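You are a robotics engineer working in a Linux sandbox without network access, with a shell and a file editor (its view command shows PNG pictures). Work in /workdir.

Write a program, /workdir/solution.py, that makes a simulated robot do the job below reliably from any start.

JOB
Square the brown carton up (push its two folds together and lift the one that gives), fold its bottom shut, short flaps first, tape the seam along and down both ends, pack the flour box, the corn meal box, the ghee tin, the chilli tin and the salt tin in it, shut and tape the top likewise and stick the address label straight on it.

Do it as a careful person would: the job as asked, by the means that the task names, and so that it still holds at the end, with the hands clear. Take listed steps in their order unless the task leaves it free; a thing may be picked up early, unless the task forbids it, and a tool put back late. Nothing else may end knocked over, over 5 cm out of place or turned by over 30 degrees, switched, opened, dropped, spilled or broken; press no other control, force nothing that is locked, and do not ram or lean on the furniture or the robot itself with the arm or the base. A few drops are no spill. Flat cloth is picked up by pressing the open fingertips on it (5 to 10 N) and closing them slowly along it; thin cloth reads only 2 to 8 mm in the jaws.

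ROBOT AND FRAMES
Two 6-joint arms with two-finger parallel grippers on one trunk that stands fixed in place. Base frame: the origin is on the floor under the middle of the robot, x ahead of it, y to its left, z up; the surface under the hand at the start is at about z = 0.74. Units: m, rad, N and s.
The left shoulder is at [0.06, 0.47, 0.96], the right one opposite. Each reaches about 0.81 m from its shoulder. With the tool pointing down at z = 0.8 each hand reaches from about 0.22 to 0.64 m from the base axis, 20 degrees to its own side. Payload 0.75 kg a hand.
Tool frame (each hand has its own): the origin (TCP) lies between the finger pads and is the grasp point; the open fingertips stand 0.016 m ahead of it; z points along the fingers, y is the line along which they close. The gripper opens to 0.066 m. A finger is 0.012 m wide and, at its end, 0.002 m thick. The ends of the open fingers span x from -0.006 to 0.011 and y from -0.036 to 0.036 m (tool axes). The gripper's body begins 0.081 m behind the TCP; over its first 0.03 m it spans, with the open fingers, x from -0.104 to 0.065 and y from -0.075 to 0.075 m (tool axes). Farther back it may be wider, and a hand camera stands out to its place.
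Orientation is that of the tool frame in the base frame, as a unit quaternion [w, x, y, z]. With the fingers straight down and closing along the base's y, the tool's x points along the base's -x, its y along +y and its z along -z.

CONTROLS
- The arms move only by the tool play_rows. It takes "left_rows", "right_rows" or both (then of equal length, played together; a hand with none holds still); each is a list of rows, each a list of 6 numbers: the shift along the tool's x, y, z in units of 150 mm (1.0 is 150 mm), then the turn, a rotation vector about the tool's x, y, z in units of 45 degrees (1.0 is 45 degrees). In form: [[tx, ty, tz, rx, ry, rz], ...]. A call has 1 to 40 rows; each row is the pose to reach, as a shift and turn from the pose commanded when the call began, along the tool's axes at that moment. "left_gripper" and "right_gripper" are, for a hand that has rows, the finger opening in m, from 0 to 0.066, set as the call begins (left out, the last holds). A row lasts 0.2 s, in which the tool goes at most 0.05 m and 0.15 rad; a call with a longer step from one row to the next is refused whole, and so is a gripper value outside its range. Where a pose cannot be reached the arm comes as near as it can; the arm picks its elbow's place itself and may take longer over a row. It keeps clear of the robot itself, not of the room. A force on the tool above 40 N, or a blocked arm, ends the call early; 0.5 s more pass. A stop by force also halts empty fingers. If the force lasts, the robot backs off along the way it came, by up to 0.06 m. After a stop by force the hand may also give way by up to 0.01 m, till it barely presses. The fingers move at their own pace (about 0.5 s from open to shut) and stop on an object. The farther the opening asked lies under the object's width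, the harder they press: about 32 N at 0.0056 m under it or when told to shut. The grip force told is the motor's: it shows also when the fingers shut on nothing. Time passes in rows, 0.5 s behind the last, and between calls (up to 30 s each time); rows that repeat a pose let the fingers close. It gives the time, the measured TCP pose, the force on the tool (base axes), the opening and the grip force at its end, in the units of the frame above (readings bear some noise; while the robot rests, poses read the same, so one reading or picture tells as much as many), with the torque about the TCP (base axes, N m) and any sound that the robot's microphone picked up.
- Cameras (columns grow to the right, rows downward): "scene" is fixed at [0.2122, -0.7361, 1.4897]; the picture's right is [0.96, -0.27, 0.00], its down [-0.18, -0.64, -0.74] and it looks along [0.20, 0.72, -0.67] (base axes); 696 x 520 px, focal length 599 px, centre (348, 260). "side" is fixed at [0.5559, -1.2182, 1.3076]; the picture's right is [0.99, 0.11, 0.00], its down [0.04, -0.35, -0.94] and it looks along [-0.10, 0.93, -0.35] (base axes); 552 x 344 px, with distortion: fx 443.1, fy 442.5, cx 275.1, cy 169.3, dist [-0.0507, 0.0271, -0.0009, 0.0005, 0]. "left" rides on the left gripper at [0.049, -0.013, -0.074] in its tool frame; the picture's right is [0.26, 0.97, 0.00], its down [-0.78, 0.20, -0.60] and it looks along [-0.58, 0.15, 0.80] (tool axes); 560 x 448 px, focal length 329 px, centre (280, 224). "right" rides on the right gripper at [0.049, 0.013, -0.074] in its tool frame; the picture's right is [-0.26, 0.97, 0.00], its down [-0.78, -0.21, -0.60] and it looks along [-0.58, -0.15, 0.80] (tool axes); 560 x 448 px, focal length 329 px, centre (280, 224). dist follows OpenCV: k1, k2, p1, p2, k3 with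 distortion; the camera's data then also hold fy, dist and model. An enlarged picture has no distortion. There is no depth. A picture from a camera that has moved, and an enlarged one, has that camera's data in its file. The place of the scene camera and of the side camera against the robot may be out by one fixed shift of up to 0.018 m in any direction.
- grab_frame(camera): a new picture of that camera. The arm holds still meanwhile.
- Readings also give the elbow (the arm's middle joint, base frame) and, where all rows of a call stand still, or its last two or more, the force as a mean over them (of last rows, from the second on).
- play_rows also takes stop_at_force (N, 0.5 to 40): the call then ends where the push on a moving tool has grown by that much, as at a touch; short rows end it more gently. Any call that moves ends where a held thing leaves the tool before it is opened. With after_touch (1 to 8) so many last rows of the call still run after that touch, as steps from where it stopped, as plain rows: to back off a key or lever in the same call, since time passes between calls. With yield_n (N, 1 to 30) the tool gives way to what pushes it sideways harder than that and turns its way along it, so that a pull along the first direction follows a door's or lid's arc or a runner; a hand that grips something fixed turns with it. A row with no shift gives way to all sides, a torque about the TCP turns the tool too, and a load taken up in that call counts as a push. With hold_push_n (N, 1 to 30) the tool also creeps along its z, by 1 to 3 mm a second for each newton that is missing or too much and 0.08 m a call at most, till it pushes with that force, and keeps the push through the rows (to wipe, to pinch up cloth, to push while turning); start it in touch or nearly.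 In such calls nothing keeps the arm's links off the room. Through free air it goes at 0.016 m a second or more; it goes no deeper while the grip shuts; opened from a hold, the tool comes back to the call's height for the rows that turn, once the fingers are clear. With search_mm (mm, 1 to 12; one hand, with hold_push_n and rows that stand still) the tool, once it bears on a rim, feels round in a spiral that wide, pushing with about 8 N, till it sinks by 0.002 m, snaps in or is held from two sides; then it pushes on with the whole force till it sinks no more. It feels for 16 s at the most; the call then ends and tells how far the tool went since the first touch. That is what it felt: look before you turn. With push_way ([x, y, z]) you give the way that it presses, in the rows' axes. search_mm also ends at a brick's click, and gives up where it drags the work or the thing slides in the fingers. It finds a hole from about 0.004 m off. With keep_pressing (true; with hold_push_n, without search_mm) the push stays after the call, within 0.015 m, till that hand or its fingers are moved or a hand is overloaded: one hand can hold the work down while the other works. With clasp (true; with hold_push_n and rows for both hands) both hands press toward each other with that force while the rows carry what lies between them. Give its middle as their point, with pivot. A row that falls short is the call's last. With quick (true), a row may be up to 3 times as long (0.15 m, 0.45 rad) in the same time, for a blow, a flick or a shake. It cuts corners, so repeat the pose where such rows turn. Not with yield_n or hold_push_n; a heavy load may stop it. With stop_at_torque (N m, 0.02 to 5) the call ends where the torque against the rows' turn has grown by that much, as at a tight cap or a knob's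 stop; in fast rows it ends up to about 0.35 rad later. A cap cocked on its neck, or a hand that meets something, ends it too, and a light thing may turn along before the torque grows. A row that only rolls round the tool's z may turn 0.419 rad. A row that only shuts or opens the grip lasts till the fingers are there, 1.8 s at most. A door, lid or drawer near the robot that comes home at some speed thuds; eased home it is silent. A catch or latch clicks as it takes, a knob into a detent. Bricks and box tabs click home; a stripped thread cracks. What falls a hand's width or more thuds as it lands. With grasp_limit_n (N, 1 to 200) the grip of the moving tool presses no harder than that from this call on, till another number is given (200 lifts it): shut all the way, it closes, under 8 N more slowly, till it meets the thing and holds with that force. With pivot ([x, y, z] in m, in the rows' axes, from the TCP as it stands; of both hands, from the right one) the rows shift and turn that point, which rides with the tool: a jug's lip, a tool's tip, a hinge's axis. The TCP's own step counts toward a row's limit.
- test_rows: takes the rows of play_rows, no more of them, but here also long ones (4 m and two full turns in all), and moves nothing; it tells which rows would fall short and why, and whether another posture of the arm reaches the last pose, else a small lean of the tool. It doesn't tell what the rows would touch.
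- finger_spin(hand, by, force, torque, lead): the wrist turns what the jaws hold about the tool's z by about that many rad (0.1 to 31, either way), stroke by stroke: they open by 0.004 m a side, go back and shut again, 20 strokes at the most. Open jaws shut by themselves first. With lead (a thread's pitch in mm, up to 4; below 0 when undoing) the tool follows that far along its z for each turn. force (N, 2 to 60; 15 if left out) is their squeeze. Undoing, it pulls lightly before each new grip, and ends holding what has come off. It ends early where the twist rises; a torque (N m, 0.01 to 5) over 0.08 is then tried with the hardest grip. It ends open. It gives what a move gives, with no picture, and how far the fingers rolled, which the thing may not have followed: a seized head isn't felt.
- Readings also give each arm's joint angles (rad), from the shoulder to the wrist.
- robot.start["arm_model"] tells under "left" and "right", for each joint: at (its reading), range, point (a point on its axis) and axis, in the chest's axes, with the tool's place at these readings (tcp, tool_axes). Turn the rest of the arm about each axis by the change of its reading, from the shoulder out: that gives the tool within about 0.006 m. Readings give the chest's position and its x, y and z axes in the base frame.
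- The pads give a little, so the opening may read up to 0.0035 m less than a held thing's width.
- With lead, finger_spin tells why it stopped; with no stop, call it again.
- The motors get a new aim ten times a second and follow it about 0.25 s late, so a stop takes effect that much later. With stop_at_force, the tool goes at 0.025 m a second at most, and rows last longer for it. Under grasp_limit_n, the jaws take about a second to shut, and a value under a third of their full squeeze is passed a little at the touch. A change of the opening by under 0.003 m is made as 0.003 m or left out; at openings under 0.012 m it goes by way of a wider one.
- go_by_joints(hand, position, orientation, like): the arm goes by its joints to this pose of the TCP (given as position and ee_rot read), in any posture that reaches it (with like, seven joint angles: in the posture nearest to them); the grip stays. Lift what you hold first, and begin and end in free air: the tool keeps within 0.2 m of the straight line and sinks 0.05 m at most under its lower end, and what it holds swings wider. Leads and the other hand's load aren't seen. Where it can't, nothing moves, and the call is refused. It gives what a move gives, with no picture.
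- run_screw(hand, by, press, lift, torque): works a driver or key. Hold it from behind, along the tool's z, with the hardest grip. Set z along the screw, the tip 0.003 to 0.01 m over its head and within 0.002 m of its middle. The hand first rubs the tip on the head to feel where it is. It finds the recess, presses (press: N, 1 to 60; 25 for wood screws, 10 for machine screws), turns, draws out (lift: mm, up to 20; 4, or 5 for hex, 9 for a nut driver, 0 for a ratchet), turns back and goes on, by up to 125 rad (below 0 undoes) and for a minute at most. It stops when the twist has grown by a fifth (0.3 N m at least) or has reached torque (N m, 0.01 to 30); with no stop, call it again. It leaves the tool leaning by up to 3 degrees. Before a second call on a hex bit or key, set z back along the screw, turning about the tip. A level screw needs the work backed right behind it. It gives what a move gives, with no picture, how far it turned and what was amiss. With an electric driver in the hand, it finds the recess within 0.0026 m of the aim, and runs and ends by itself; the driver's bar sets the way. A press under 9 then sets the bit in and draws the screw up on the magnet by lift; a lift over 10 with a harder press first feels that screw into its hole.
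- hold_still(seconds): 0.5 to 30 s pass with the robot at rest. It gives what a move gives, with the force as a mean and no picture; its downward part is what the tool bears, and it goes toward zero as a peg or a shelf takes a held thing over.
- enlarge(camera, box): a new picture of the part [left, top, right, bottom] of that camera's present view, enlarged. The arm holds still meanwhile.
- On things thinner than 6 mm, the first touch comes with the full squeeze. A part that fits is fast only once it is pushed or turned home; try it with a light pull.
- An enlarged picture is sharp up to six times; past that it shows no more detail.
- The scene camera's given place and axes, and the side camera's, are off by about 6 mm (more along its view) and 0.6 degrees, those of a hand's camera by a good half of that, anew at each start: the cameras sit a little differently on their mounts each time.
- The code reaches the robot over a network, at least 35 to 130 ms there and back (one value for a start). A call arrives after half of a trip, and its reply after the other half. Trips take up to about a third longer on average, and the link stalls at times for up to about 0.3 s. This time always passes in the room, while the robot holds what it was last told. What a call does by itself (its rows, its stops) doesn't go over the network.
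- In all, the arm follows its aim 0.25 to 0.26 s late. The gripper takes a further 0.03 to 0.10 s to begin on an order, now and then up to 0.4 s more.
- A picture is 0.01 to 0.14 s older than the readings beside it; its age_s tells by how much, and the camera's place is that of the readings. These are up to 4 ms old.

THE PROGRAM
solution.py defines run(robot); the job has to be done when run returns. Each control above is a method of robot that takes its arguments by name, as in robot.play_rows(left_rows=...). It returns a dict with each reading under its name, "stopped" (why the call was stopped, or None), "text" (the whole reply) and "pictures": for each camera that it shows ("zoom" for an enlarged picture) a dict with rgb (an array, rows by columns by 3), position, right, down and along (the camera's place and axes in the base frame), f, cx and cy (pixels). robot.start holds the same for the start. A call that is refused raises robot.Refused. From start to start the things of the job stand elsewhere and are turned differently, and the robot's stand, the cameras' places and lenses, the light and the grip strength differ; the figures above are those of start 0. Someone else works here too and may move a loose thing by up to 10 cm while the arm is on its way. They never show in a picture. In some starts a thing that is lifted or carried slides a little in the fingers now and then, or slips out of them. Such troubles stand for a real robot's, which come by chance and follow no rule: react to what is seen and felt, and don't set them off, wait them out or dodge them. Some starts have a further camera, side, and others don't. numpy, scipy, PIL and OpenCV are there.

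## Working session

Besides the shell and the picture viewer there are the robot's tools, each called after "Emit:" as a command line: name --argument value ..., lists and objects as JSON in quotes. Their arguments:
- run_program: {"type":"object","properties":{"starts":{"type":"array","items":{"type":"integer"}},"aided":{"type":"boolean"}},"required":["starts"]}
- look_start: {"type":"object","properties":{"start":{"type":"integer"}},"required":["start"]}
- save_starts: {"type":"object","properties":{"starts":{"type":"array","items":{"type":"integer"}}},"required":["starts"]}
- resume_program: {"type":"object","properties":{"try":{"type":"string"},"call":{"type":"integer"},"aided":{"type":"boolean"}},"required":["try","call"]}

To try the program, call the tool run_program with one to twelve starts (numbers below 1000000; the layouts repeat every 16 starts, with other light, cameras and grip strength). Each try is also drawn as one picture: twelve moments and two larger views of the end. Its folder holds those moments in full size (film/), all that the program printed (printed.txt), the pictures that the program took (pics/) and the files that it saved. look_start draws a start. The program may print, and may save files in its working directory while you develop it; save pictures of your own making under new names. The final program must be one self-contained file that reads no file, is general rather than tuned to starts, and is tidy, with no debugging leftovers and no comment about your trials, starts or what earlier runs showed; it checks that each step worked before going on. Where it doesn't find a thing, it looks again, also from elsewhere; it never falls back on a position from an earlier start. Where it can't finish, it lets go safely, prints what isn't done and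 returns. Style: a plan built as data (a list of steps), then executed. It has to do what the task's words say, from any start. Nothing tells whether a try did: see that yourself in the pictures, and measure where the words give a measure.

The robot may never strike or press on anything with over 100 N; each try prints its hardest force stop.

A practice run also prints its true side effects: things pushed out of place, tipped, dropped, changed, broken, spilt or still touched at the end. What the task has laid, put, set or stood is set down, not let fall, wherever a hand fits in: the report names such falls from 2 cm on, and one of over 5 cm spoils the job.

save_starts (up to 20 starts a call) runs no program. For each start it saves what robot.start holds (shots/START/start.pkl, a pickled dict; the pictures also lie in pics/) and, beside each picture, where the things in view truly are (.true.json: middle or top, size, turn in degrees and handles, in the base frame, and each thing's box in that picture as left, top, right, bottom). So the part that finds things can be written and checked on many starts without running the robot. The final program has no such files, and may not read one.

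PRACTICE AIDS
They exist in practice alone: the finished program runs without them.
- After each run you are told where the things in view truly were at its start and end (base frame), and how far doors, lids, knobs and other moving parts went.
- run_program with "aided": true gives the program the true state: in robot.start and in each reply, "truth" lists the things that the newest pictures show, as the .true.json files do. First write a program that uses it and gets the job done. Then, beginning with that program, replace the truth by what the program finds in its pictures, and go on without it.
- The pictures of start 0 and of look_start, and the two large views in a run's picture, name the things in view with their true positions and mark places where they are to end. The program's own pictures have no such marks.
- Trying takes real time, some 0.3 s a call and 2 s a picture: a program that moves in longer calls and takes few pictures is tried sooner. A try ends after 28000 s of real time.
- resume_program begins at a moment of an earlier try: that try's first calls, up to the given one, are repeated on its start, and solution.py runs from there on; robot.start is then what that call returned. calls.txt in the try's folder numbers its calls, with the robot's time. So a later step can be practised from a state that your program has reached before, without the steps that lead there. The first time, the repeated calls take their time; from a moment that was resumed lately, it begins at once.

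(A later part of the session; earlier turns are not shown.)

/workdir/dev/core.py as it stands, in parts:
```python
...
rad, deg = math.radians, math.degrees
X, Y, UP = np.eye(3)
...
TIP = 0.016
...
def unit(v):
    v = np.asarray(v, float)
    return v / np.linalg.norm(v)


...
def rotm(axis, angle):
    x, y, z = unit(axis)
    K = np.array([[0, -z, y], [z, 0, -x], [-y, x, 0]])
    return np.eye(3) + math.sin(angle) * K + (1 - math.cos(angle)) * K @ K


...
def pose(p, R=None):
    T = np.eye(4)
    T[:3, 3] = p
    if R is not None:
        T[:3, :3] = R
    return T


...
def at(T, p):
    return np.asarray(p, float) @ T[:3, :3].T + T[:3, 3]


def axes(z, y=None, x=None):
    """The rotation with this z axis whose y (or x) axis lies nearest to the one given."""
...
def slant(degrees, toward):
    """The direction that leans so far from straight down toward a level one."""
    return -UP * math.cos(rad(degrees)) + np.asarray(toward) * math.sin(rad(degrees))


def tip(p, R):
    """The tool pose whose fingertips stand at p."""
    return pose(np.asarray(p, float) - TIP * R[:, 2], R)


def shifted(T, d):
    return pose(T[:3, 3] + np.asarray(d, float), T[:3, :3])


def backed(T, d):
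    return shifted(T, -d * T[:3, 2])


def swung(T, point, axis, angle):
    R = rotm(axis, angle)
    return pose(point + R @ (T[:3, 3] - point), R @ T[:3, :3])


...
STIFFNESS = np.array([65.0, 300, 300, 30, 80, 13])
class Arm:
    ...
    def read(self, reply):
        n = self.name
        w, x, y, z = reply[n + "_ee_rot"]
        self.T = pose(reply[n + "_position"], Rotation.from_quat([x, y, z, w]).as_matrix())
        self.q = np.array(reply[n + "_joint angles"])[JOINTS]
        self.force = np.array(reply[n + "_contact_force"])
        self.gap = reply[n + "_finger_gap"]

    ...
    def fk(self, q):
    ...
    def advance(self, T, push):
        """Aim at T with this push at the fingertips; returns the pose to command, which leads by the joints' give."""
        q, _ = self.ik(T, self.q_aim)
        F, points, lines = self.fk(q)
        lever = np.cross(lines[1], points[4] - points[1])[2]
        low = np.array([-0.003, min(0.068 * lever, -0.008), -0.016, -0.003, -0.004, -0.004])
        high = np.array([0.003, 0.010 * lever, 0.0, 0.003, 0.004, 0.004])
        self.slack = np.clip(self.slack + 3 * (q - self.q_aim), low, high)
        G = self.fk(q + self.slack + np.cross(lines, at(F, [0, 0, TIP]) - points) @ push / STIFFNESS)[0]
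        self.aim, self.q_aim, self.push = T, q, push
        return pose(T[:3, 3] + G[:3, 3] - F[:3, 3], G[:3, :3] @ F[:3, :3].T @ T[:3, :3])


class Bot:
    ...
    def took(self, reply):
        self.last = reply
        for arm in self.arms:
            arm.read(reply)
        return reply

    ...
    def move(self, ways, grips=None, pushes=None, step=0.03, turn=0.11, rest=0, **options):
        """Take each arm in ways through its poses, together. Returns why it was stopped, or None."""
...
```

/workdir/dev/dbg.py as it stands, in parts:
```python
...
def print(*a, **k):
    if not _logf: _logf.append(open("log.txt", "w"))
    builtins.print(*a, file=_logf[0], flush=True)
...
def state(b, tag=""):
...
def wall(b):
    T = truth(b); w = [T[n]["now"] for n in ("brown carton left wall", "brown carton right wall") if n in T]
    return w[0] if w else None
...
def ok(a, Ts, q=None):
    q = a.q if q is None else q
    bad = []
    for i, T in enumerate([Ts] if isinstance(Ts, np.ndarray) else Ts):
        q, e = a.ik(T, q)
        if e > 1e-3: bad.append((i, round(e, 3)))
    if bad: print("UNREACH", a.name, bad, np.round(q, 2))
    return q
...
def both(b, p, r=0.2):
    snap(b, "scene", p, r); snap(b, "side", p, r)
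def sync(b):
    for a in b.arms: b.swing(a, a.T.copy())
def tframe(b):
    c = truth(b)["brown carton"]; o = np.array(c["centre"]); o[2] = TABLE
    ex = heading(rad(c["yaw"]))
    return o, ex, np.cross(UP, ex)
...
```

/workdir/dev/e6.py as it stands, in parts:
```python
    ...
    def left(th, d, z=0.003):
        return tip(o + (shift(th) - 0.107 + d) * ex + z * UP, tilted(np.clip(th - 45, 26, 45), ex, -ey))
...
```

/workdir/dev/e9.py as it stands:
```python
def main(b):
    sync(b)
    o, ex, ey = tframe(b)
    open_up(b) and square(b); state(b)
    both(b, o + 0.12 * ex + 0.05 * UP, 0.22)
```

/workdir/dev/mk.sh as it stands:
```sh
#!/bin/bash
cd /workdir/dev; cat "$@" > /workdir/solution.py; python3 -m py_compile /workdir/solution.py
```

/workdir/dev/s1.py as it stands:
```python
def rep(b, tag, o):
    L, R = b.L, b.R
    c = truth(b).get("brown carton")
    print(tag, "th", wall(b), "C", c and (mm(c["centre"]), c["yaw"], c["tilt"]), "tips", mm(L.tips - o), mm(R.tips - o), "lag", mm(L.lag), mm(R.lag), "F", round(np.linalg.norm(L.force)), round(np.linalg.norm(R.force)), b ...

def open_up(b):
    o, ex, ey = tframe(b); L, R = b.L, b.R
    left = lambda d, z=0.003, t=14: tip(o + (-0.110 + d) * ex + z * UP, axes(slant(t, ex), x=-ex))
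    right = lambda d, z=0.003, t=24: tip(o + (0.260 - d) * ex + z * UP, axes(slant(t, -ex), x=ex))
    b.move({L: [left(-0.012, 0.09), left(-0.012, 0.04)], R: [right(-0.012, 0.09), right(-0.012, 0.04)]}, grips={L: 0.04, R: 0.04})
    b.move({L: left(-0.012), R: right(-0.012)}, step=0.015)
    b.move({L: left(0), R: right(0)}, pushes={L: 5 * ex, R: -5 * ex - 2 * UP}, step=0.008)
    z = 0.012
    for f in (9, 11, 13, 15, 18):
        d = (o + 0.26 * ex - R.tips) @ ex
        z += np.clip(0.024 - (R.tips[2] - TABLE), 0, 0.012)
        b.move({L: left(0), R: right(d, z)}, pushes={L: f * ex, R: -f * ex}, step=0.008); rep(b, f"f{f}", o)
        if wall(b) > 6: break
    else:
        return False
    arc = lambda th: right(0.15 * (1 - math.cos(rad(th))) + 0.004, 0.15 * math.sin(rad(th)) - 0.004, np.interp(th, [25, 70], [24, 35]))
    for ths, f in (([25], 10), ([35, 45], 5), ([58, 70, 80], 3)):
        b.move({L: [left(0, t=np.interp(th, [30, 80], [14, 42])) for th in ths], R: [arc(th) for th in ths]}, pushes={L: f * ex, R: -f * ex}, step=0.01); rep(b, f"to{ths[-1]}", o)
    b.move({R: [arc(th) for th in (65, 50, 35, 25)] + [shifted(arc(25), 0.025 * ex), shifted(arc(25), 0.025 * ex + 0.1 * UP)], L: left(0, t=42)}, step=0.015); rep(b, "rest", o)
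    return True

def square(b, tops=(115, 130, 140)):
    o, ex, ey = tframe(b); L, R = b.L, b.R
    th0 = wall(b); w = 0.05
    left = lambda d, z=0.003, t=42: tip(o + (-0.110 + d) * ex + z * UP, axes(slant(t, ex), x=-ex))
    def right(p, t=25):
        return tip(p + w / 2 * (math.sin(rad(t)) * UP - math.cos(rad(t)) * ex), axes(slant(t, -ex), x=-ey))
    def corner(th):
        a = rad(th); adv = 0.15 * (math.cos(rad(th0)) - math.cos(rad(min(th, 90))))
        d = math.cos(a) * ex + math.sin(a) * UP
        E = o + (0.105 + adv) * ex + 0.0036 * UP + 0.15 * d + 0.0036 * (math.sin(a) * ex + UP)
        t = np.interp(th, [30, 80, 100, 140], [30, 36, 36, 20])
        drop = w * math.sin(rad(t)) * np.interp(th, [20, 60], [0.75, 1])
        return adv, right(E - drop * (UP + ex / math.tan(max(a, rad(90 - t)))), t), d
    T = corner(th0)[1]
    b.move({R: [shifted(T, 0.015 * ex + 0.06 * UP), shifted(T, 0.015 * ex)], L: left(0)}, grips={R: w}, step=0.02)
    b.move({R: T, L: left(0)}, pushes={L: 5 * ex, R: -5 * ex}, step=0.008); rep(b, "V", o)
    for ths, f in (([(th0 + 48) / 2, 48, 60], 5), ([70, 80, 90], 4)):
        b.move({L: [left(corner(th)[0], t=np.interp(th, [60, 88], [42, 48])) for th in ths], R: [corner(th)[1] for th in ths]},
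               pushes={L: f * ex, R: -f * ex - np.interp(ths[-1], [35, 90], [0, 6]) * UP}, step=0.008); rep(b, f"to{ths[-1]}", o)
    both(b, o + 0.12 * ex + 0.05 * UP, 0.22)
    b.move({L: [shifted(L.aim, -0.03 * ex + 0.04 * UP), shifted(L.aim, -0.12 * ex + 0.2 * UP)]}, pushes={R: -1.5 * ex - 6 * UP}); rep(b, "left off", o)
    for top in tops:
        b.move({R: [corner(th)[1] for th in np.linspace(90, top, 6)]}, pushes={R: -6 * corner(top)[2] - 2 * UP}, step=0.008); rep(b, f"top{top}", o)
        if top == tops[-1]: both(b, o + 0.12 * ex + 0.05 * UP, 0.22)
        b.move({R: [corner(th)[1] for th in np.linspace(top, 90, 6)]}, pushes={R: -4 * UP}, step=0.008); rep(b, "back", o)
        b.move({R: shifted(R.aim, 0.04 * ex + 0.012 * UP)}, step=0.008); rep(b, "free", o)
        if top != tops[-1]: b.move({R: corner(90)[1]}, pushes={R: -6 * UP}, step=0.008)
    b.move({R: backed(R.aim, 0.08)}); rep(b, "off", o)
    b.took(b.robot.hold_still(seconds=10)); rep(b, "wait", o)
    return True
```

View /tmp/m.png

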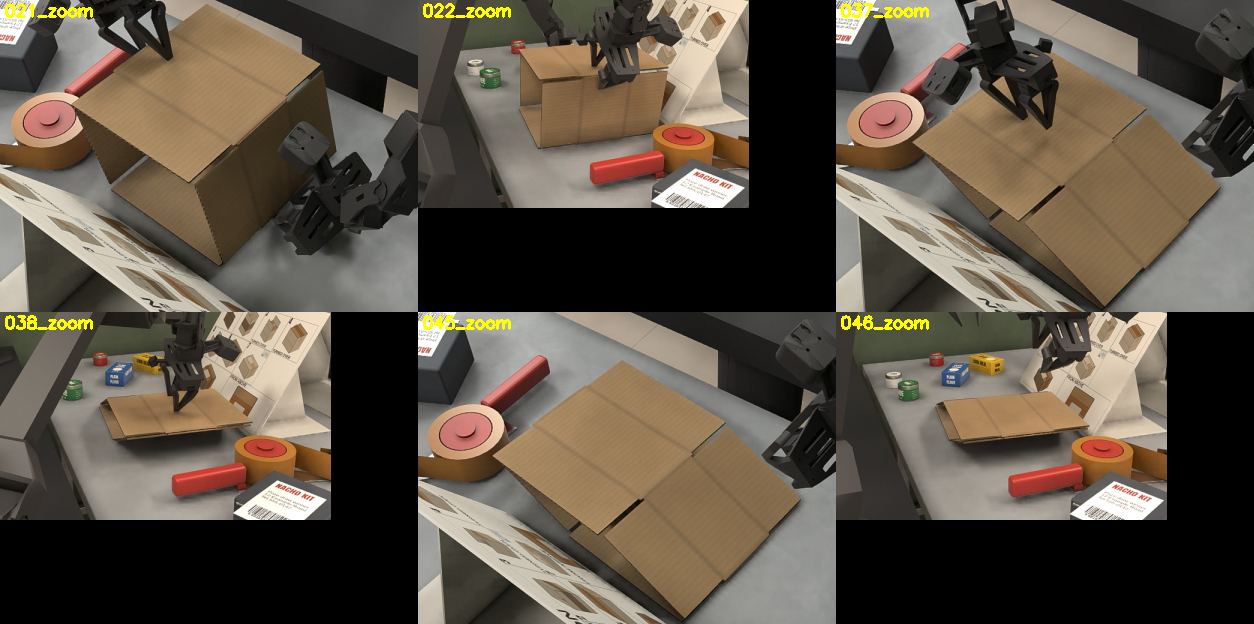

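```bash
cd /workdir/dev; python3 - <<'EOF'
s=open('core.py').read()
s=s.replace("""        self.slack = np.clip(self.slack + 3 * (q - self.q_aim), low, high)
        G = self.fk(q + self.slack + np.cross(lines, at(F, [0, 0, TIP]) - points) @ push / STIFFNESS)[0]
""","""        give = np.cross(lines, at(F, [0, 0, TIP]) - points) / STIFFNESS[:, None]
        self.slack = np.clip(self.slack + 3 * (q - self.q_aim) + 4 * give @ (push - self.push), low, high)
        G = self.fk(q + self.slack + give @ push)[0]
""")
open('core.py','w').write(s)
s=open('s1.py').read()
i=s.index("    for ths, f in (([(th0 + 48)")
s=s[:i]+'''    for ths, f in (([(th0 + 48) / 2, 48, 60], 5), ([70, 80, 90, 94], 5)):
        b.move({L: [left(corner(th)[0], t=np.interp(th, [60, 88], [42, 48])) for th in ths], R: [shifted(corner(th)[1], 0.005 * UP) for th in ths]},
               pushes={L: f * ex, R: -f * ex}, step=0.01); rep(b, f"to{ths[-1]}", o)
    b.move({R: corner(94)[1]}, pushes={R: -4 * ex - 10 * UP}, rest=1); rep(b, "press", o)
    b.move({L: [shifted(L.aim, -0.03 * ex + 0.04 * UP), shifted(L.aim, -0.14 * ex + 0.2 * UP)]}); rep(b, "left off", o)
    for top in tops:
        b.move({R: [corner(th)[1] for th in np.linspace(94, top, 6)]}, pushes={R: -5 * corner(top)[2] - 3 * UP}, step=0.008); rep(b, f"top{top}", o)
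        if top == tops[-1]: both(b, o + 0.12 * ex + 0.05 * UP, 0.22)
        if top == tops[1]: b.took(b.robot.hold_still(seconds=30)); rep(b, "held", o)
        b.move({R: [corner(th)[1] for th in np.linspace(top, 90, 6)]}, pushes={R: -4 * UP}, step=0.008); rep(b, "back", o)
        b.move({R: shifted(R.aim, 0.06 * ex + 0.005 * UP)}, step=0.008); rep(b, "free", o)
        if top != tops[-1]: b.move({R: corner(94)[1]}, pushes={R: -10 * UP}, step=0.008); rep(b, "again", o)
    b.move({R: backed(R.aim, 0.08)}); rep(b, "off", o)
    return True
'''
s=s.replace("tops=(115, 130, 140)","tops=(135, 135, 148)").replace("if top == tops[1]:","if k == 1:").replace("for top in tops:","for k, top in enumerate(tops):")
open('s1.py','w').write(s)
EOF
./mk.sh core.py dbg.py s1.py e9.py
```

```text
(no output)
```

Emit:
run_program --starts '[8]' --aided true

```text
start 8: the program ran to its end; ended at 104 s after 34 calls; force stops 0; side effects: none; picture: runs/026_start8/film.png
truly, at the start (base frame, m): brown carton middle [0.438, 0.176, 0.742], turned -90.0 degrees; flour box middle [0.456, 0.448, 0.761], turned -35.0 degrees; brown carton inside top [0.394, 0.176, 0.818], turned -90.0 degrees; corn meal box middle [0.575, 0.519, 0.761], turned 24.0 degrees; ghee tin middle [0.298, 0.356, 0.761], turned -72.0 degrees; chilli tin middle [0.446, 0.635, 0.758], turned -171.0 degrees; salt tin middle [0.28, 0.47, 0.758], turned 159.0 degrees; address label middle [0.438, -0.37, 0.815], turned -64.0 degrees; brown carton back bottom flap middle [0.35, 0.026, 0.751], turned to 0.0 degrees (shut 90.0, open 0.0); brown carton right bottom flap middle [0.354, -0.004, 0.744], turned to -0.0 degrees (shut 90.0, open 0.0); brown carton front bottom flap middle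 [0.349, 0.176, 0.742], turned to 0.0 degrees (shut 90.0, open 0.0); brown carton back wall middle [0.439, 0.026, 0.751], turned to 178.0 degrees (shut 90.0, open 0.0); brown carton left bottom flap middle [0.353, 0.206, 0.748], turned to 0.0 degrees (shut 90.0, open 0.0); brown carton right wall middle [0.439, -0.004, 0.744], turned to 2.0 degrees (shut 90.0, open 0.0); brown carton left wall middle [0.438, 0.206, 0.748], turned to 2.0 degrees (shut 90.0, open 0.0); brown carton back top flap middle [0.527, 0.026, 0.751], turned to 0.0 degrees (shut 90.0, open 0.0)
truly, at the end (base frame, m): brown carton middle [0.435, 0.037, 0.742], turned -84.0 degrees; flour box middle [0.457, 0.449, 0.761], turned -34.0 degrees; brown carton inside top [0.39, 0.032, 0.818], turned -84.0 degrees; corn meal box middle [0.575, 0.519, 0.761], turned 24.0 degrees; ghee tin middle [0.298, 0.356, 0.761], turned -72.0 degrees; chilli tin middle [0.446, 0.635, 0.758], turned -171.0 degrees; salt tin middle [0.28, 0.47, 0.758], turned 159.0 degrees; address label middle [0.438, -0.37, 0.815], turned -64.0 degrees; brown carton back wall middle [0.451, -0.102, 0.799], turned to 159.0 degrees (shut 90.0, open 0.0); brown carton back bottom flap middle [0.362, -0.112, 0.799], turned to -0.0 degrees (shut 90.0, open 0.0); brown carton right wall middle [0.455, -0.138, 0.769], turned to 21.0 degrees (shut 90.0, open 0.0); brown carton right bottom flap middle [0.37, -0.147, 0.769], turned to 1.2 degrees (shut 90.0, open 0.0); brown carton back top flap middle [0.539, -0.092, 0.799], turned to 0.0 degrees (shut 90.0, open 0.0); brown carton right top flap middle [0.539, -0.128, 0.769], turned to 0.0 degrees (shut 90.0, open 0.0); red tape gun middle [0.518, -0.245, 0.769], turned -21.0 degrees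; label feeder middle [0.461, -0.359, 0.777], turned -64.0 degrees
truly, parts that move: brown carton back bottom flap turns from 90 (shut) to 0 (open) degrees: 0 at the start, 0 to 0 on the way, -0 at the end; brown carton right bottom flap turns from 90 (shut) to 0 (open) degrees: -0 at the start, -0 to 1.2 on the way, 1.2 at the end; brown carton front bottom flap turns from 90 (shut) to 0 (open) degrees: 0 at the start, 0 to 0 on the way, 0 at the end; brown carton back wall turns from 90 (shut) to 0 (open) degrees: 178 at the start, 97.8 to 178 on the way, 159 at the end; brown carton left bottom flap turns from 90 (shut) to 0 (open) degrees: 0 at the start, 0 to 0 on the way, 0 at the end; brown carton right wall turns from 90 (shut) to 0 (open) degrees: 2 at the start, 2 to 82.2 on the way, 21 at the end; brown carton left wall turns from 90 (shut) to 0 (open) degrees: 2 at the start, 2 to 82.2 on the way, 21 at the end; brown carton back top flap turns from 90 (shut) to 0 (open) degrees: 0 at the start, 0 to 0 on the way, 0 at the end
```

```bash
cd /workdir; dev/lg; python3 dev/mont.py l -s 0.45 -c 4 'pics/*zoom.png'; cat $(ls -d runs/* | tail -1)/calls.txt | tail -3
```

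```text
f9 th 2.0 C ([442, 173, 747], -92.0, 3) tips [0, 104, 5] [-2, -261, 22] lag [0, 6, -2] [2, -2, 2] F 16 16 
f11 th 8.7 C ([442, 173, 742], -92.0, 0) tips [1, 104, 6] [-4, -260, 23] lag [-1, 6, -3] [4, -1, 3] F 19 16 
to25 th 24.2 C ([445, 176, 742], -91.0, 0) tips [3, 108, 5] [6, -246, 62] lag [-3, 2, -2] [-6, 4, -3] F 19 17 
to45 th 46.7 C ([445, 176, 743], -91.0, 0) tips [5, 110, 7] [5, -212, 108] lag [-5, 0, -4] [-5, 0, -6] F 9 8 
to80 th 82.2 C ([444, 178, 745], -92.0, 2) tips [8, 115, 9] [4, -132, 149] lag [-8, -5, -6] [-4, 0, -5] F 14 19 
rest th 25.5 C ([445, 178, 744], -92.0, 1) tips [8, 115, 9] [0, -269, 158] lag [-8, -5, -6] [0, 2, 1] F 14 8 
V th 17.7 C ([447, 161, 744], -94.0, 1) tips [5, 94, 10] [-21, -193, 67] lag [-1, 15, -7] [14, -16, -2] F 9 16 
to60 th 19.2 C ([431, 111, 744], -89.0, 1) tips [6, 45, 11] [-20, -193, 131] lag [-5, 4, -8] [12, -13, -2] F 17 18 
to94 th 22.8 C ([438, 37, 744], -84.0, 1) tips [6, -27, 12] [-20, -202, 149] lag [-7, 1, -9] [13, -13, -2] F 20 15 
press th 22.8 C ([438, 36, 744], -84.0, 1) tips [6, -27, 12] [-21, -213, 125] lag [-7, 1, -9] [13, -2, 17] F 20 7 
left off th 22.9 C ([436, 35, 742], -83.0, 0) tips [3, 117, 202] [-21, -214, 124] lag [1, -2, 1] [14, -2, 18] F 6 5 
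top135 th 22.9 C ([436, 35, 742], -83.0, 0) tips [3, 118, 203] [3, -150, 87] lag [1, -3, 0] [-8, 18, 16] F 6 25 
back th 22.9 C ([436, 35, 742], -83.0, 0) tips [4, 118, 204] [-9, -227, 134] lag [0, -3, -1] [1, 3, 9] F 5 18 
free th 22.9 C ([436, 35, 742], -83.0, 0) tips [4, 118, 205] [-11, -284, 147] lag [0, -3, -2] [1, 1, 1] F 4 16 
again th 22.9 C ([436, 35, 742], -83.0, 0) tips [4, 117, 205] [-12, -224, 123] lag [0, -3, -2] [5, 8, 19] F 4 14 
top135 th 22.9 C ([436, 35, 742], -83.0, 0) tips [5, 117, 206] [4, -149, 88] lag [-1, -3, -3] [-8, 17, 16] F 5 25 
held th 22.9 C ([436, 35, 742], -83.0, 0) tips [6, 118, 209] [4, -148, 87] lag [-2, -3, -6] [-9, 16, 17] F 3 5 
back th 22.9 C ([436, 35, 742], -83.0, 0) tips [5, 118, 209] [-8, -227, 134] lag [-1, -3, -6] [0, 3, 8] F 2 18 
free th 22.9 C ([436, 35, 742], -83.0, 0) tips [5, 118, 209] [-10, -284, 146] lag [-1, -3, -6] [0, 0, 2] F 2 16 
again th 22.9 C ([436, 35, 742], -83.0, 0) tips [5, 118, 209] [-12, -223, 123] lag [-1, -3, -6] [4, 7, 19] F 2 15 
top148 th 20.9 C ([436, 37, 742], -83.0, 0) tips [5, 118, 209] [7, -136, 64] lag [-1, -3, -6] [-12, 17, 14] F 2 27 
back th 21.0 C ([435, 37, 742], -84.0, 0) tips [5, 117, 209] [-8, -228, 135] lag [-1, -3, -6] [1, 4, 8] F 2 18 
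free th 21.0 C ([435, 37, 742], -84.0, 0) tips [5, 117, 209] [-10, -283, 147] lag [-1, -3, -6] [0, 0, 1] F 1 15 
off th 21.0 C ([435, 37, 742], -84.0, 0) tips [5, 117, 209] [-11, -330, 212] lag [-1, -3, -6] [0, -1, 0] F 1 15 
     Bb=-0 Bt=0 C[435, 37, 742] y-84 t0 R=21 Rb=1 Rt=0
/workdir/runs/026_start8 4 (234, 1252, 3)
32 103.7 s play_rows
33 103.8 s enlarge
34 103.9 s enlarge
```

View /tmp/m.png

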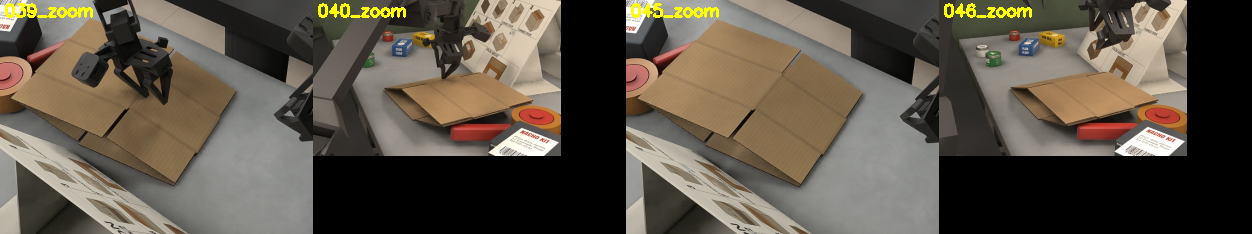

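```bash
cd /workdir/dev; python3 - <<'EOF'
s=open('s1.py').read()
i=s.index("    arc = lambda th")
s=s[:i]+'''    adv = lambda th: 0.15 * (1 - math.cos(rad(min(th, 90)))) * np.interp(th, [25, 60], [0, 1]) * 0.95
    arc = lambda th: right(0.15 * (1 - math.cos(rad(th))) + 0.002 - adv(th), 0.15 * math.sin(rad(th)) - np.interp(th, [25, 90], [0.004, 0.020]), np.interp(th, [25, 70], [24, 36]))
    for ths, f in (([25], 10), ([35, 45], 5), ([58, 70, 80, 92], 4)):
        b.move({L: [left(adv(th), t=np.interp(th, [30, 88], [14, 48])) for th in ths], R: [arc(th) for th in ths]}, pushes={L: f * ex, R: -f * ex}, step=0.01); rep(b, f"to{ths[-1]}", o)
    w = 0.05
    def straddle(p, u, t):
        """lower fingertip at p, the other one along u from it"""
        u = unit(u); z = slant(t, -ex)
        return tip(p + w / 2 * u, axes(z - u * (z @ u), y=u))
    def corner(th):
        a = rad(th); d = math.cos(a) * ex + math.sin(a) * UP
        E = o + (0.105 + adv(90)) * ex + 0.0036 * UP + 0.15 * d + 0.0036 * (math.sin(a) * ex + UP) + 0.004 * UP
        t = np.interp(th, [100, 150], [36, 15])
        u = math.sin(rad(t)) * UP - math.cos(rad(t)) * ex
        return straddle(E - w * math.sin(rad(t)) / math.sin(a) * d, u, t), d
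    p = at(R.aim, [0, 0, TIP]) + 0.02 * ey
    print("y axis", R.aim[:3, 1], ey)
    sgn = np.sign(R.aim[:3, 1] @ -ey)
    fix = (lambda T: T) if sgn > 0 else (lambda T: T @ pose([0, 0, 0], rotm(UP, math.pi)))
    b.move({R: [fix(straddle(p, u, 36)) for u in (-ey + 0.3 * UP + 0.05 * ex, -ey + 1.0 * UP, -0.5 * ey + 0.75 * UP - 0.5 * ex, 0.68 * UP - 0.75 * ex)]}, grips={R: w}, pushes={R: -4 * ex}, step=0.008, turn=0.08); rep(b, "rolled", o)
    o2 = o + 0.02 * ey
    cor = lambda th: shifted(fix(corner(th)[0]), 0.02 * ey)
    b.move({R: cor(94)}, pushes={R: -4 * ex - 8 * UP}, rest=1); rep(b, "press", o)
    both(b, o + 0.12 * ex + 0.05 * UP, 0.22)
    b.move({L: [shifted(L.aim, -0.03 * ex + 0.04 * UP), shifted(L.aim, -0.14 * ex + 0.2 * UP)]}); rep(b, "left off", o)
    if wall(b) < 80: return False
    for k, top in enumerate((135, 135, 148)):
        b.move({R: [cor(th) for th in np.linspace(94, top, 6)]}, pushes={R: -3 * corner(top)[1] - 4 * UP}, step=0.008); rep(b, f"top{top}", o)
        if k == 2: both(b, o + 0.12 * ex + 0.05 * UP, 0.22)
        if k == 1: b.took(b.robot.hold_still(seconds=30)); rep(b, "held", o)
        b.move({R: [cor(th) for th in np.linspace(top, 90, 6)]}, pushes={R: -3 * UP}, step=0.008); rep(b, "back", o)
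        b.move({R: shifted(R.aim, 0.05 * ex + 0.008 * UP)}, step=0.008); rep(b, "free", o)
        if k < 2: b.move({R: cor(94)}, pushes={R: -8 * UP}, step=0.008); rep(b, "again", o)
    b.move({R: backed(R.aim, 0.08)}); rep(b, "off", o)
    return True
'''
open('s1.py','w').write(s)
EOF
sed -i 's/open_up(b) and square(b)/open_up(b)/' e9.py
./mk.sh core.py dbg.py s1.py e9.py
```

```text
(no output)
```

Emit:
run_program --starts '[8]' --aided true

```text
start 8: the program ran to its end; ended at 25 s after 17 calls; force stops 1, the hardest at 40 N; side effects: none; picture: runs/027_start8/film.png
truly, at the start (base frame, m): brown carton middle [0.438, 0.176, 0.742], turned -90.0 degrees; flour box middle [0.456, 0.448, 0.761], turned -35.0 degrees; brown carton inside top [0.394, 0.176, 0.818], turned -90.0 degrees; corn meal box middle [0.575, 0.519, 0.761], turned 24.0 degrees; ghee tin middle [0.298, 0.356, 0.761], turned -72.0 degrees; chilli tin middle [0.446, 0.635, 0.758], turned -171.0 degrees; salt tin middle [0.28, 0.47, 0.758], turned 159.0 degrees; address label middle [0.438, -0.37, 0.815], turned -64.0 degrees; brown carton back bottom flap middle [0.35, 0.026, 0.751], turned to 0.0 degrees (shut 90.0, open 0.0); brown carton right bottom flap middle [0.354, -0.004, 0.744], turned to -0.0 degrees (shut 90.0, open 0.0); brown carton front bottom flap middle [0.349, 0.176, 0.742], turned to 0.0 degrees (shut 90.0, open 0.0); brown carton back wall middle [0.439, 0.026, 0.751], turned to 178.0 degrees (shut 90.0, open 0.0); brown carton left bottom flap middle [0.353, 0.206, 0.748], turned to 0.0 degrees (shut 90.0, open 0.0); brown carton right wall middle [0.439, -0.004, 0.744], turned to 2.0 degrees (shut 90.0, open 0.0); brown carton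 left wall middle [0.438, 0.206, 0.748], turned to 2.0 degrees (shut 90.0, open 0.0); brown carton back top flap middle [0.527, 0.026, 0.751], turned to 0.0 degrees (shut 90.0, open 0.0)
truly, at the end (base frame, m): brown carton middle [0.455, 0.179, 0.742], turned -93.0 degrees; flour box middle [0.456, 0.448, 0.761], turned -35.0 degrees; brown carton inside top [0.41, 0.181, 0.818], turned -93.0 degrees; corn meal box middle [0.575, 0.519, 0.761], turned 24.0 degrees; ghee tin middle [0.298, 0.356, 0.761], turned -72.0 degrees; chilli tin middle [0.446, 0.635, 0.758], turned -171.0 degrees; salt tin middle [0.28, 0.47, 0.758], turned 159.0 degrees; address label middle [0.438, -0.37, 0.815], turned -64.0 degrees; brown carton back wall middle [0.447, 0.032, 0.774], turned to 169.0 degrees (shut 90.0, open 0.0); brown carton right wall middle [0.446, 0.0, 0.756], turned to 11.0 degrees (shut 90.0, open 0.0); brown carton back top flap middle [0.536, 0.027, 0.774], turned to -0.0 degrees (shut 90.0, open 0.0); brown carton right top flap middle [0.53, -0.004, 0.756], turned to 0.2 degrees (shut 90.0, open 0.0); brown carton back bottom flap middle [0.358, 0.037, 0.774], turned to 0.1 degrees (shut 90.0, open 0.0); brown carton right bottom flap middle [0.361, 0.005, 0.756], turned to 0.6 degrees (shut 90.0, open 0.0); red tape gun middle [0.506, -0.183, 0.769], turned -1.0 degrees; brown carton front top flap middle [0.543, 0.174, 0.742], turned to 0.9 degrees (shut 90.0, open 0.0)
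truly, parts that move: brown carton back bottom flap turns from 90 (shut) to 0 (open) degrees: 0 at the start, 0 to 0.1 on the way, 0.1 at the end; brown carton right bottom flap turns from 90 (shut) to 0 (open) degrees: -0 at the start, -0 to 0.6 on the way, 0.6 at the end; brown carton front bottom flap turns from 90 (shut) to 0 (open) degrees: 0 at the start, 0 to 0 on the way, 0 at the end; brown carton back wall turns from 90 (shut) to 0 (open) degrees: 178 at the start, 136 to 178 on the way, 169 at the end; brown carton left bottom flap turns from 90 (shut) to 0 (open) degrees: 0 at the start, 0 to 0 on the way, 0 at the end; brown carton right wall turns from 90 (shut) to 0 (open) degrees: 2 at the start, 2 to 44 on the way, 11 at the end; brown carton left wall turns from 90 (shut) to 0 (open) degrees: 2 at the start, 2 to 44 on the way, 11 at the end; brown carton back top flap turns from 90 (shut) to 0 (open) degrees: 0 at the start, 0 to 0 on the way, -0 at the end
```

```bash
cd /workdir; dev/lg; python3 dev/mont.py l -s 0.45 -c 4 'pics/*zoom.png'; cat $(ls -d runs/* | tail -1)/calls.txt | tail -3
```

```text
f9 th 2.1 C ([442, 172, 746], -92.0, 2) tips [1, 103, 5] [-1, -262, 21] lag [-1, 7, -2] [1, -1, 3] F 13 15 
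f11 th 8.9 C ([442, 172, 742], -92.0, 0) tips [1, 103, 5] [-2, -260, 24] lag [-1, 7, -2] [2, -1, 3] F 17 17 
to25 th 24.1 C ([446, 176, 742], -91.0, 0) tips [4, 108, 5] [4, -246, 62] lag [-4, 2, -2] [-4, 2, -2] F 15 17 
to45 th 40.8 C ([447, 166, 743], -93.0, 0) tips [10, 101, 7] [-2, -233, 99] lag [-10, -15, -4] [2, -5, -2] F 17 14 
to92 th 41.8 C ([456, 147, 747], -92.0, 2) tips [19, 83, 8] [-3, -245, 114] lag [0, 0, 0] [0, 0, 0] F 1 15 stopped in row 5 (left hand): the force on the tool passed its limit at 40 N (the readings are from after the sto
y axis [-0.9999 -0.0114 -0.0062] [ 1.  0. -0.]
rolled th 44.0 C ([462, 149, 748], -89.0, 3) tips [19, 84, 8] [16, -217, 142] lag [0, -1, 0] [0, -9, -11] F 1 7 
press th 42.5 C ([461, 149, 751], -89.0, 4) tips [19, 84, 8] [14, -215, 143] lag [0, -1, 0] [6, -7, 3] F 2 17 
left off th 11.0 C ([455, 179, 742], -93.0, 0) tips [19, 224, 215] [9, -210, 143] lag [1, -1, -7] [11, -12, 3] F 6 13 
     Bb=0 Bt=-0 C[455, 179, 742] y-93 t0 L=11 R=11 Rb=1 Rt=0
/workdir/runs/027_start8 4 (234, 1252, 3)
15 24.7 s play_rows
16 24.8 s enlarge
17 24.8 s enlarge
```

View /tmp/m.png

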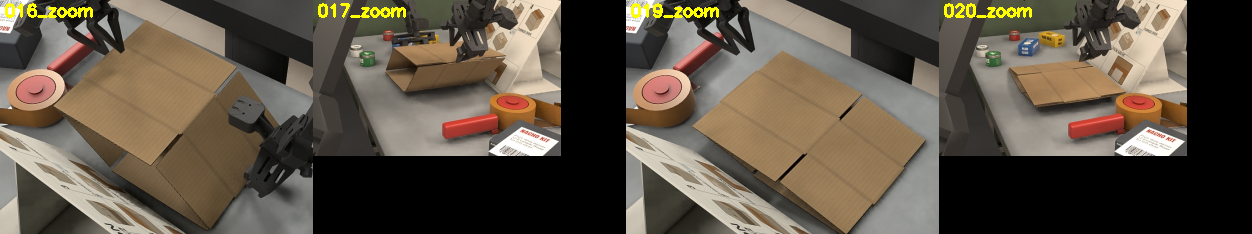

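```bash
cd /workdir/dev; python3 - <<'EOF'
s=open('s1.py').read()
s=s.replace("[left(adv(th), t=np.interp(th, [30, 88], [14, 48])) for","[left(adv(th), np.interp(th, [25, 35, 88], [0.004, 0.008, 0.016]), np.interp(th, [35, 88], [14, 48])) for")
s=s.replace("for k, top in enumerate((135, 135, 148)):","for k, top in enumerate((120, 120, 140)):")
open('s1.py','w').write(s)
EOF
./mk.sh core.py dbg.py s1.py e9.py
```

```text
(no output)
```

Emit:
run_program --starts '[8]' --aided true

```text
start 8: the program ran to its end; ended at 88 s after 31 calls; force stops 0; side effects: none; picture: runs/028_start8/film.png
truly, at the start (base frame, m): brown carton middle [0.438, 0.176, 0.742], turned -90.0 degrees; flour box middle [0.456, 0.448, 0.761], turned -35.0 degrees; brown carton inside top [0.394, 0.176, 0.818], turned -90.0 degrees; corn meal box middle [0.575, 0.519, 0.761], turned 24.0 degrees; ghee tin middle [0.298, 0.356, 0.761], turned -72.0 degrees; chilli tin middle [0.446, 0.635, 0.758], turned -171.0 degrees; salt tin middle [0.28, 0.47, 0.758], turned 159.0 degrees; address label middle [0.438, -0.37, 0.815], turned -64.0 degrees; brown carton back bottom flap middle [0.35, 0.026, 0.751], turned to 0.0 degrees (shut 90.0, open 0.0); brown carton right bottom flap middle [0.354, -0.004, 0.744], turned to -0.0 degrees (shut 90.0, open 0.0); brown carton front bottom flap middle [0.349, 0.176, 0.742], turned to 0.0 degrees (shut 90.0, open 0.0); brown carton back wall middle [0.439, 0.026, 0.751], turned to 178.0 degrees (shut 90.0, open 0.0); brown carton left bottom flap middle [0.353, 0.206, 0.748], turned to 0.0 degrees (shut 90.0, open 0.0); brown carton right wall middle [0.439, -0.004, 0.744], turned to 2.0 degrees (shut 90.0, open 0.0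); brown carton left wall middle [0.438, 0.206, 0.748], turned to 2.0 degrees (shut 90.0, open 0.0); brown carton back top flap middle [0.527, 0.026, 0.751], turned to 0.0 degrees (shut 90.0, open 0.0)
truly, at the end (base frame, m): brown carton middle [0.429, 0.239, 0.742], turned -84.0 degrees; flour box middle [0.456, 0.448, 0.761], turned -35.0 degrees; brown carton inside top [0.385, 0.235, 0.818], turned -84.0 degrees; corn meal box middle [0.575, 0.519, 0.761], turned 24.0 degrees; ghee tin middle [0.298, 0.357, 0.761], turned -73.0 degrees; chilli tin middle [0.446, 0.635, 0.758], turned -171.0 degrees; salt tin middle [0.28, 0.47, 0.758], turned 159.0 degrees; address label middle [0.438, -0.37, 0.815], turned -64.0 degrees; brown carton left wall middle [0.424, 0.287, 0.792], turned to 38.3 degrees (shut 90.0, open 0.0); brown carton left top flap middle [0.508, 0.296, 0.792], turned to 0.0 degrees (shut 90.0, open 0.0); brown carton left bottom flap middle [0.339, 0.277, 0.792], turned to 0.0 degrees (shut 90.0, open 0.0); brown carton back wall middle [0.442, 0.123, 0.839], turned to 141.7 degrees (shut 90.0, open 0.0); red tape gun middle [0.506, -0.183, 0.769], turned -1.0 degrees; brown carton back top flap middle [0.53, 0.132, 0.839], turned to 0.0 degrees (shut 90.0, open 0.0); brown carton back bottom flap middle [0.354, 0.113, 0.839], turned to 0.0 degrees (shut 90.0, open 0.0); brown carton front top flap middle [0.517, 0.249, 0.742], turned to 0.5 degrees (shut 90.0, open 0.0)
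truly, parts that move: brown carton back bottom flap turns from 90 (shut) to 0 (open) degrees: 0 at the start, 0 to 0 on the way, 0 at the end; brown carton right bottom flap turns from 90 (shut) to 0 (open) degrees: -0 at the start, -0 to -0 on the way, -0 at the end; brown carton front bottom flap turns from 90 (shut) to 0 (open) degrees: 0 at the start, 0 to 0.4 on the way, 0.4 at the end; brown carton back wall turns from 90 (shut) to 0 (open) degrees: 178 at the start, 58.6 to 178 on the way, 141.7 at the end; brown carton left bottom flap turns from 90 (shut) to 0 (open) degrees: 0 at the start, 0 to 0 on the way, 0 at the end; brown carton right wall turns from 90 (shut) to 0 (open) degrees: 2 at the start, 2 to 121.4 on the way, 38.3 at the end; brown carton left wall turns from 90 (shut) to 0 (open) degrees: 2 at the start, 2 to 97 on the way, 38.3 at the end; brown carton back top flap turns from 90 (shut) to 0 (open) degrees: 0 at the start, 0 to 0 on the way, 0 at the end
```

```bash
cd /workdir; dev/lg; python3 dev/mont.py l -s 0.45 -c 4 'pics/*zoom.png'; cat $(ls -d runs/* | tail -1)/calls.txt | tail -3
```

```text
f9 th 8.0 C ([440, 174, 743], -91.0, 0) tips [2, 106, 5] [1, -259, 25] lag [-2, 4, -2] [-1, -3, -1] F 17 16 
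to25 th 23.9 C ([441, 175, 742], -91.0, 0) tips [2, 107, 5] [5, -247, 61] lag [-2, 3, -1] [-5, 3, -2] F 13 17 
to45 th 43.6 C ([439, 158, 743], -91.0, 1) tips [2, 91, 8] [3, -237, 102] lag [-2, -5, 2] [-3, -1, -5] F 8 13 
to92 th 96.1 C ([438, 42, 747], -91.0, 3) tips [6, -23, 14] [3, -236, 152] lag [-6, -9, 2] [-3, -10, -22] F 17 22 
y axis [-1. -0.  0.] [ 1.  0. -0.]
rolled th 96.9 C ([445, 29, 748], -86.0, 3) tips [0, -34, 16] [22, -229, 144] lag [0, 2, 0] [-2, 2, 2] F 9 9 
press th 97.0 C ([444, 29, 748], -86.0, 3) tips [0, -34, 16] [24, -228, 142] lag [0, 2, 0] [-4, 5, 4] F 9 17 
left off th 96.7 C ([435, 34, 742], -86.0, 0) tips [2, 108, 216] [12, -217, 140] lag [-2, 0, 0] [8, -5, 7] F 7 12 
top120 th 121.4 C ([438, 31, 742], -86.0, 0) tips [1, 109, 218] [15, -167, 122] lag [-1, -1, -2] [5, 0, 7] F 7 18 
back th 94.2 C ([439, 29, 742], -86.0, 0) tips [2, 108, 218] [20, -234, 141] lag [-2, -1, -2] [0, 3, 6] F 6 19 
free th 70.7 C ([439, 32, 742], -86.0, 0) tips [2, 108, 219] [21, -282, 153] lag [-2, -1, -3] [-1, 1, 2] F 5 16 
again th 70.7 C ([436, 76, 742], -86.0, 0) tips [2, 109, 219] [20, -230, 133] lag [-2, -1, -3] [0, 8, 13] F 6 15 
top120 th 52.7 C ([425, 168, 742], -81.0, 0) tips [3, 109, 220] [24, -178, 115] lag [-3, -1, -4] [-4, 12, 15] F 6 20 
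held th 52.1 C ([425, 168, 742], -81.0, 0) tips [3, 109, 223] [23, -177, 113] lag [-3, -1, -7] [-3, 10, 16] F 1 5 
back th 50.5 C ([424, 170, 742], -82.0, 0) tips [3, 109, 223] [21, -233, 138] lag [-3, -1, -7] [-1, 2, 8] F 2 19 
free th 50.5 C ([424, 170, 742], -82.0, 0) tips [3, 109, 223] [20, -281, 152] lag [-3, -1, -7] [0, 0, 3] F 1 17 
again th 50.5 C ([424, 170, 742], -82.0, 0) tips [3, 109, 223] [16, -228, 130] lag [-3, -1, -7] [4, 5, 16] F 2 15 
top140 th 35.4 C ([430, 235, 742], -84.0, 0) tips [3, 109, 223] [28, -144, 86] lag [-3, -1, -7] [-8, 13, 14] F 2 24 
back th 38.3 C ([429, 239, 742], -84.0, 0) tips [3, 109, 223] [18, -233, 139] lag [-3, -1, -7] [2, 2, 7] F 2 19 
free th 38.3 C ([429, 239, 742], -84.0, 0) tips [3, 109, 223] [21, -281, 154] lag [-3, -1, -7] [-1, 0, 1] F 2 17 
off th 38.3 C ([429, 239, 742], -84.0, 0) tips [3, 109, 223] [20, -331, 219] lag [-3, -1, -7] [0, 3, 0] F 2 7 
     Bb=0 Bt=0 C[429, 239, 742] y-84 t0 Ft=0 L=38 Lb=0 Lt=0
/workdir/runs/028_start8 6 (468, 1252, 3)
29 88.0 s play_rows
30 88.1 s enlarge
31 88.2 s enlarge
```

View /tmp/m.png

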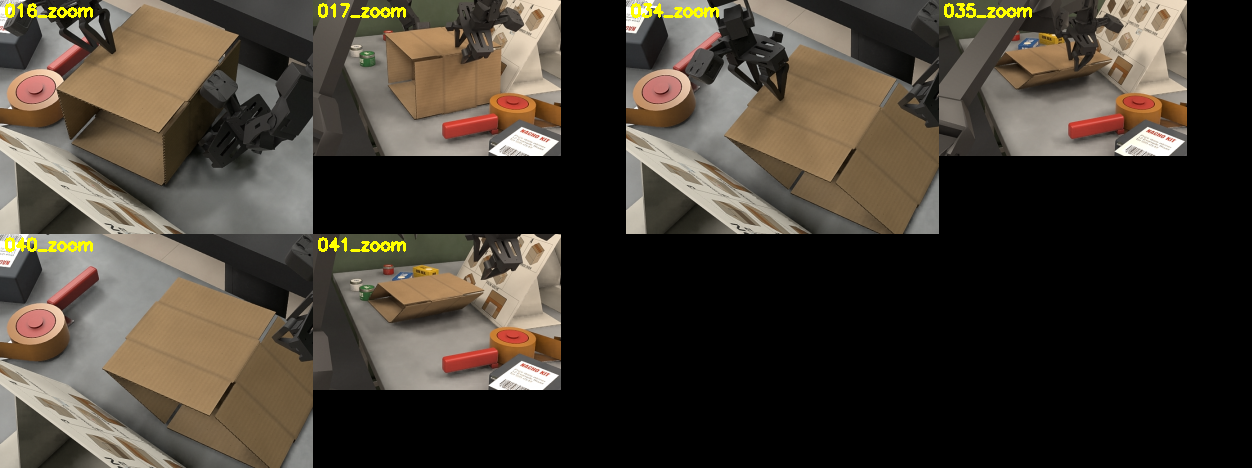

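```bash
cd /workdir/dev; python3 - <<'EOF'
s=open('s1.py').read()
i=s.index("    for k, top in enumerate")
s=s[:i]+'''    top = 136
    b.move({R: [cor(th) for th in np.linspace(94, top, 6)]}, pushes={R: -3 * corner(top)[1] - 4 * UP}, step=0.008); rep(b, f"top{top}", o)
    b.move({R: [cor(th) for th in np.linspace(top, 94, 6)]}, pushes={R: -3 * UP}, step=0.008); rep(b, "back", o)
    b.move({R: [shifted(R.aim, 0.04 * ex + 0.012 * UP), shifted(R.aim, 0.07 * ex + 0.07 * UP)]}, step=0.012); rep(b, "free", o)
    return True

def clasp_turn(b, c, u, goal, goal_u, angle, lift):
    """c: middle between the short walls; u: level axis toward the left wall; turn about u by angle"""
    L, R = b.L, b.R
    def hands(C, d):
        out = {}
        for arm in b.arms:
            s = arm.side
            T = tip([0, s * (0.1086 + d), 0], axes([0, -s * math.cos(rad(40)), -math.sin(rad(40))], x=-X * 0 + s * Y * 0 + np.array([0, s * math.sin(rad(40)), -math.cos(rad(40))])))
            out[arm] = C @ swung(T, np.zeros(3), Y, -angle / 2)
        return out
    def frame(p, v, a):
        return pose(p, np.column_stack([np.cross(v, UP), v, UP]) @ rotm(Y, a))
    C0 = frame(c, u, 0)
    path = [frame(c + (goal - c) * s + (lift - (c + (goal - c) * s)[2]) * k * UP, unit(u + (goal_u - u) * s), angle * s) for s, k in ((0, 0.5), (0.15, 0.85), (0.35, 1), (0.6, 1), (0.85, 1), (1, 0.7), (1, 0))]
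    far = hands(C0, 0.04)
    for arm in b.arms: print(arm.name, np.round(ok(arm, [far[arm]] + [hands(C, 0)[arm] for C in path]), 2))
    b.move({arm: [shifted(far[arm], 0.08 * UP), far[arm]] for arm in b.arms}, grips={L: 0.05, R: 0.05}); rep(b, "beside", c)
    P = {L: -5 * u, R: 5 * u}
    b.move(hands(C0, 0.003), pushes=P, step=0.01); rep(b, "clasp", c)
    b.move({arm: [hands(C, 0.003)[arm] for C in path[:4]] for arm in b.arms}, pushes=P, step=0.015, turn=0.08); rep(b, "half", c)
    both(b, c + 0.08 * UP, 0.25)
    P = {L: -5 * goal_u, R: 5 * goal_u}
    b.move({arm: [hands(C, 0.003)[arm] for C in path[4:]] for arm in b.arms}, pushes=P, step=0.012, turn=0.08); rep(b, "down", c)
    b.move(hands(path[-1], 0.015), step=0.006); rep(b, "loose", c)
    far = hands(path[-1], 0.05)
    b.move({arm: [far[arm], shifted(far[arm], 0.08 * UP + arm.side * 0.03 * goal_u)] for arm in b.arms}); rep(b, "off", c)
'''
open('s1.py','w').write(s)
EOF
cat > e9.py <<'EOF'
def main(b):
    sync(b)
    if not open_up(b): return
    o, ex, ey = tframe(b); th = rad(wall(b))
    c = o + 0.075 * math.cos(th) * ex + 0.0786 * UP
    clasp_turn(b, c, -ex, np.array([0.42, 0.0, 0.74 + 0.1275]), Y, math.pi / 2, 0.905)
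    state(b)
    both(b, [0.42, 0, 0.87], 0.25)
EOF
sed -i '/both(b, o + 0.12/d' s1.py
./mk.sh core.py dbg.py s1.py e9.py
```

```text
(no output)
```

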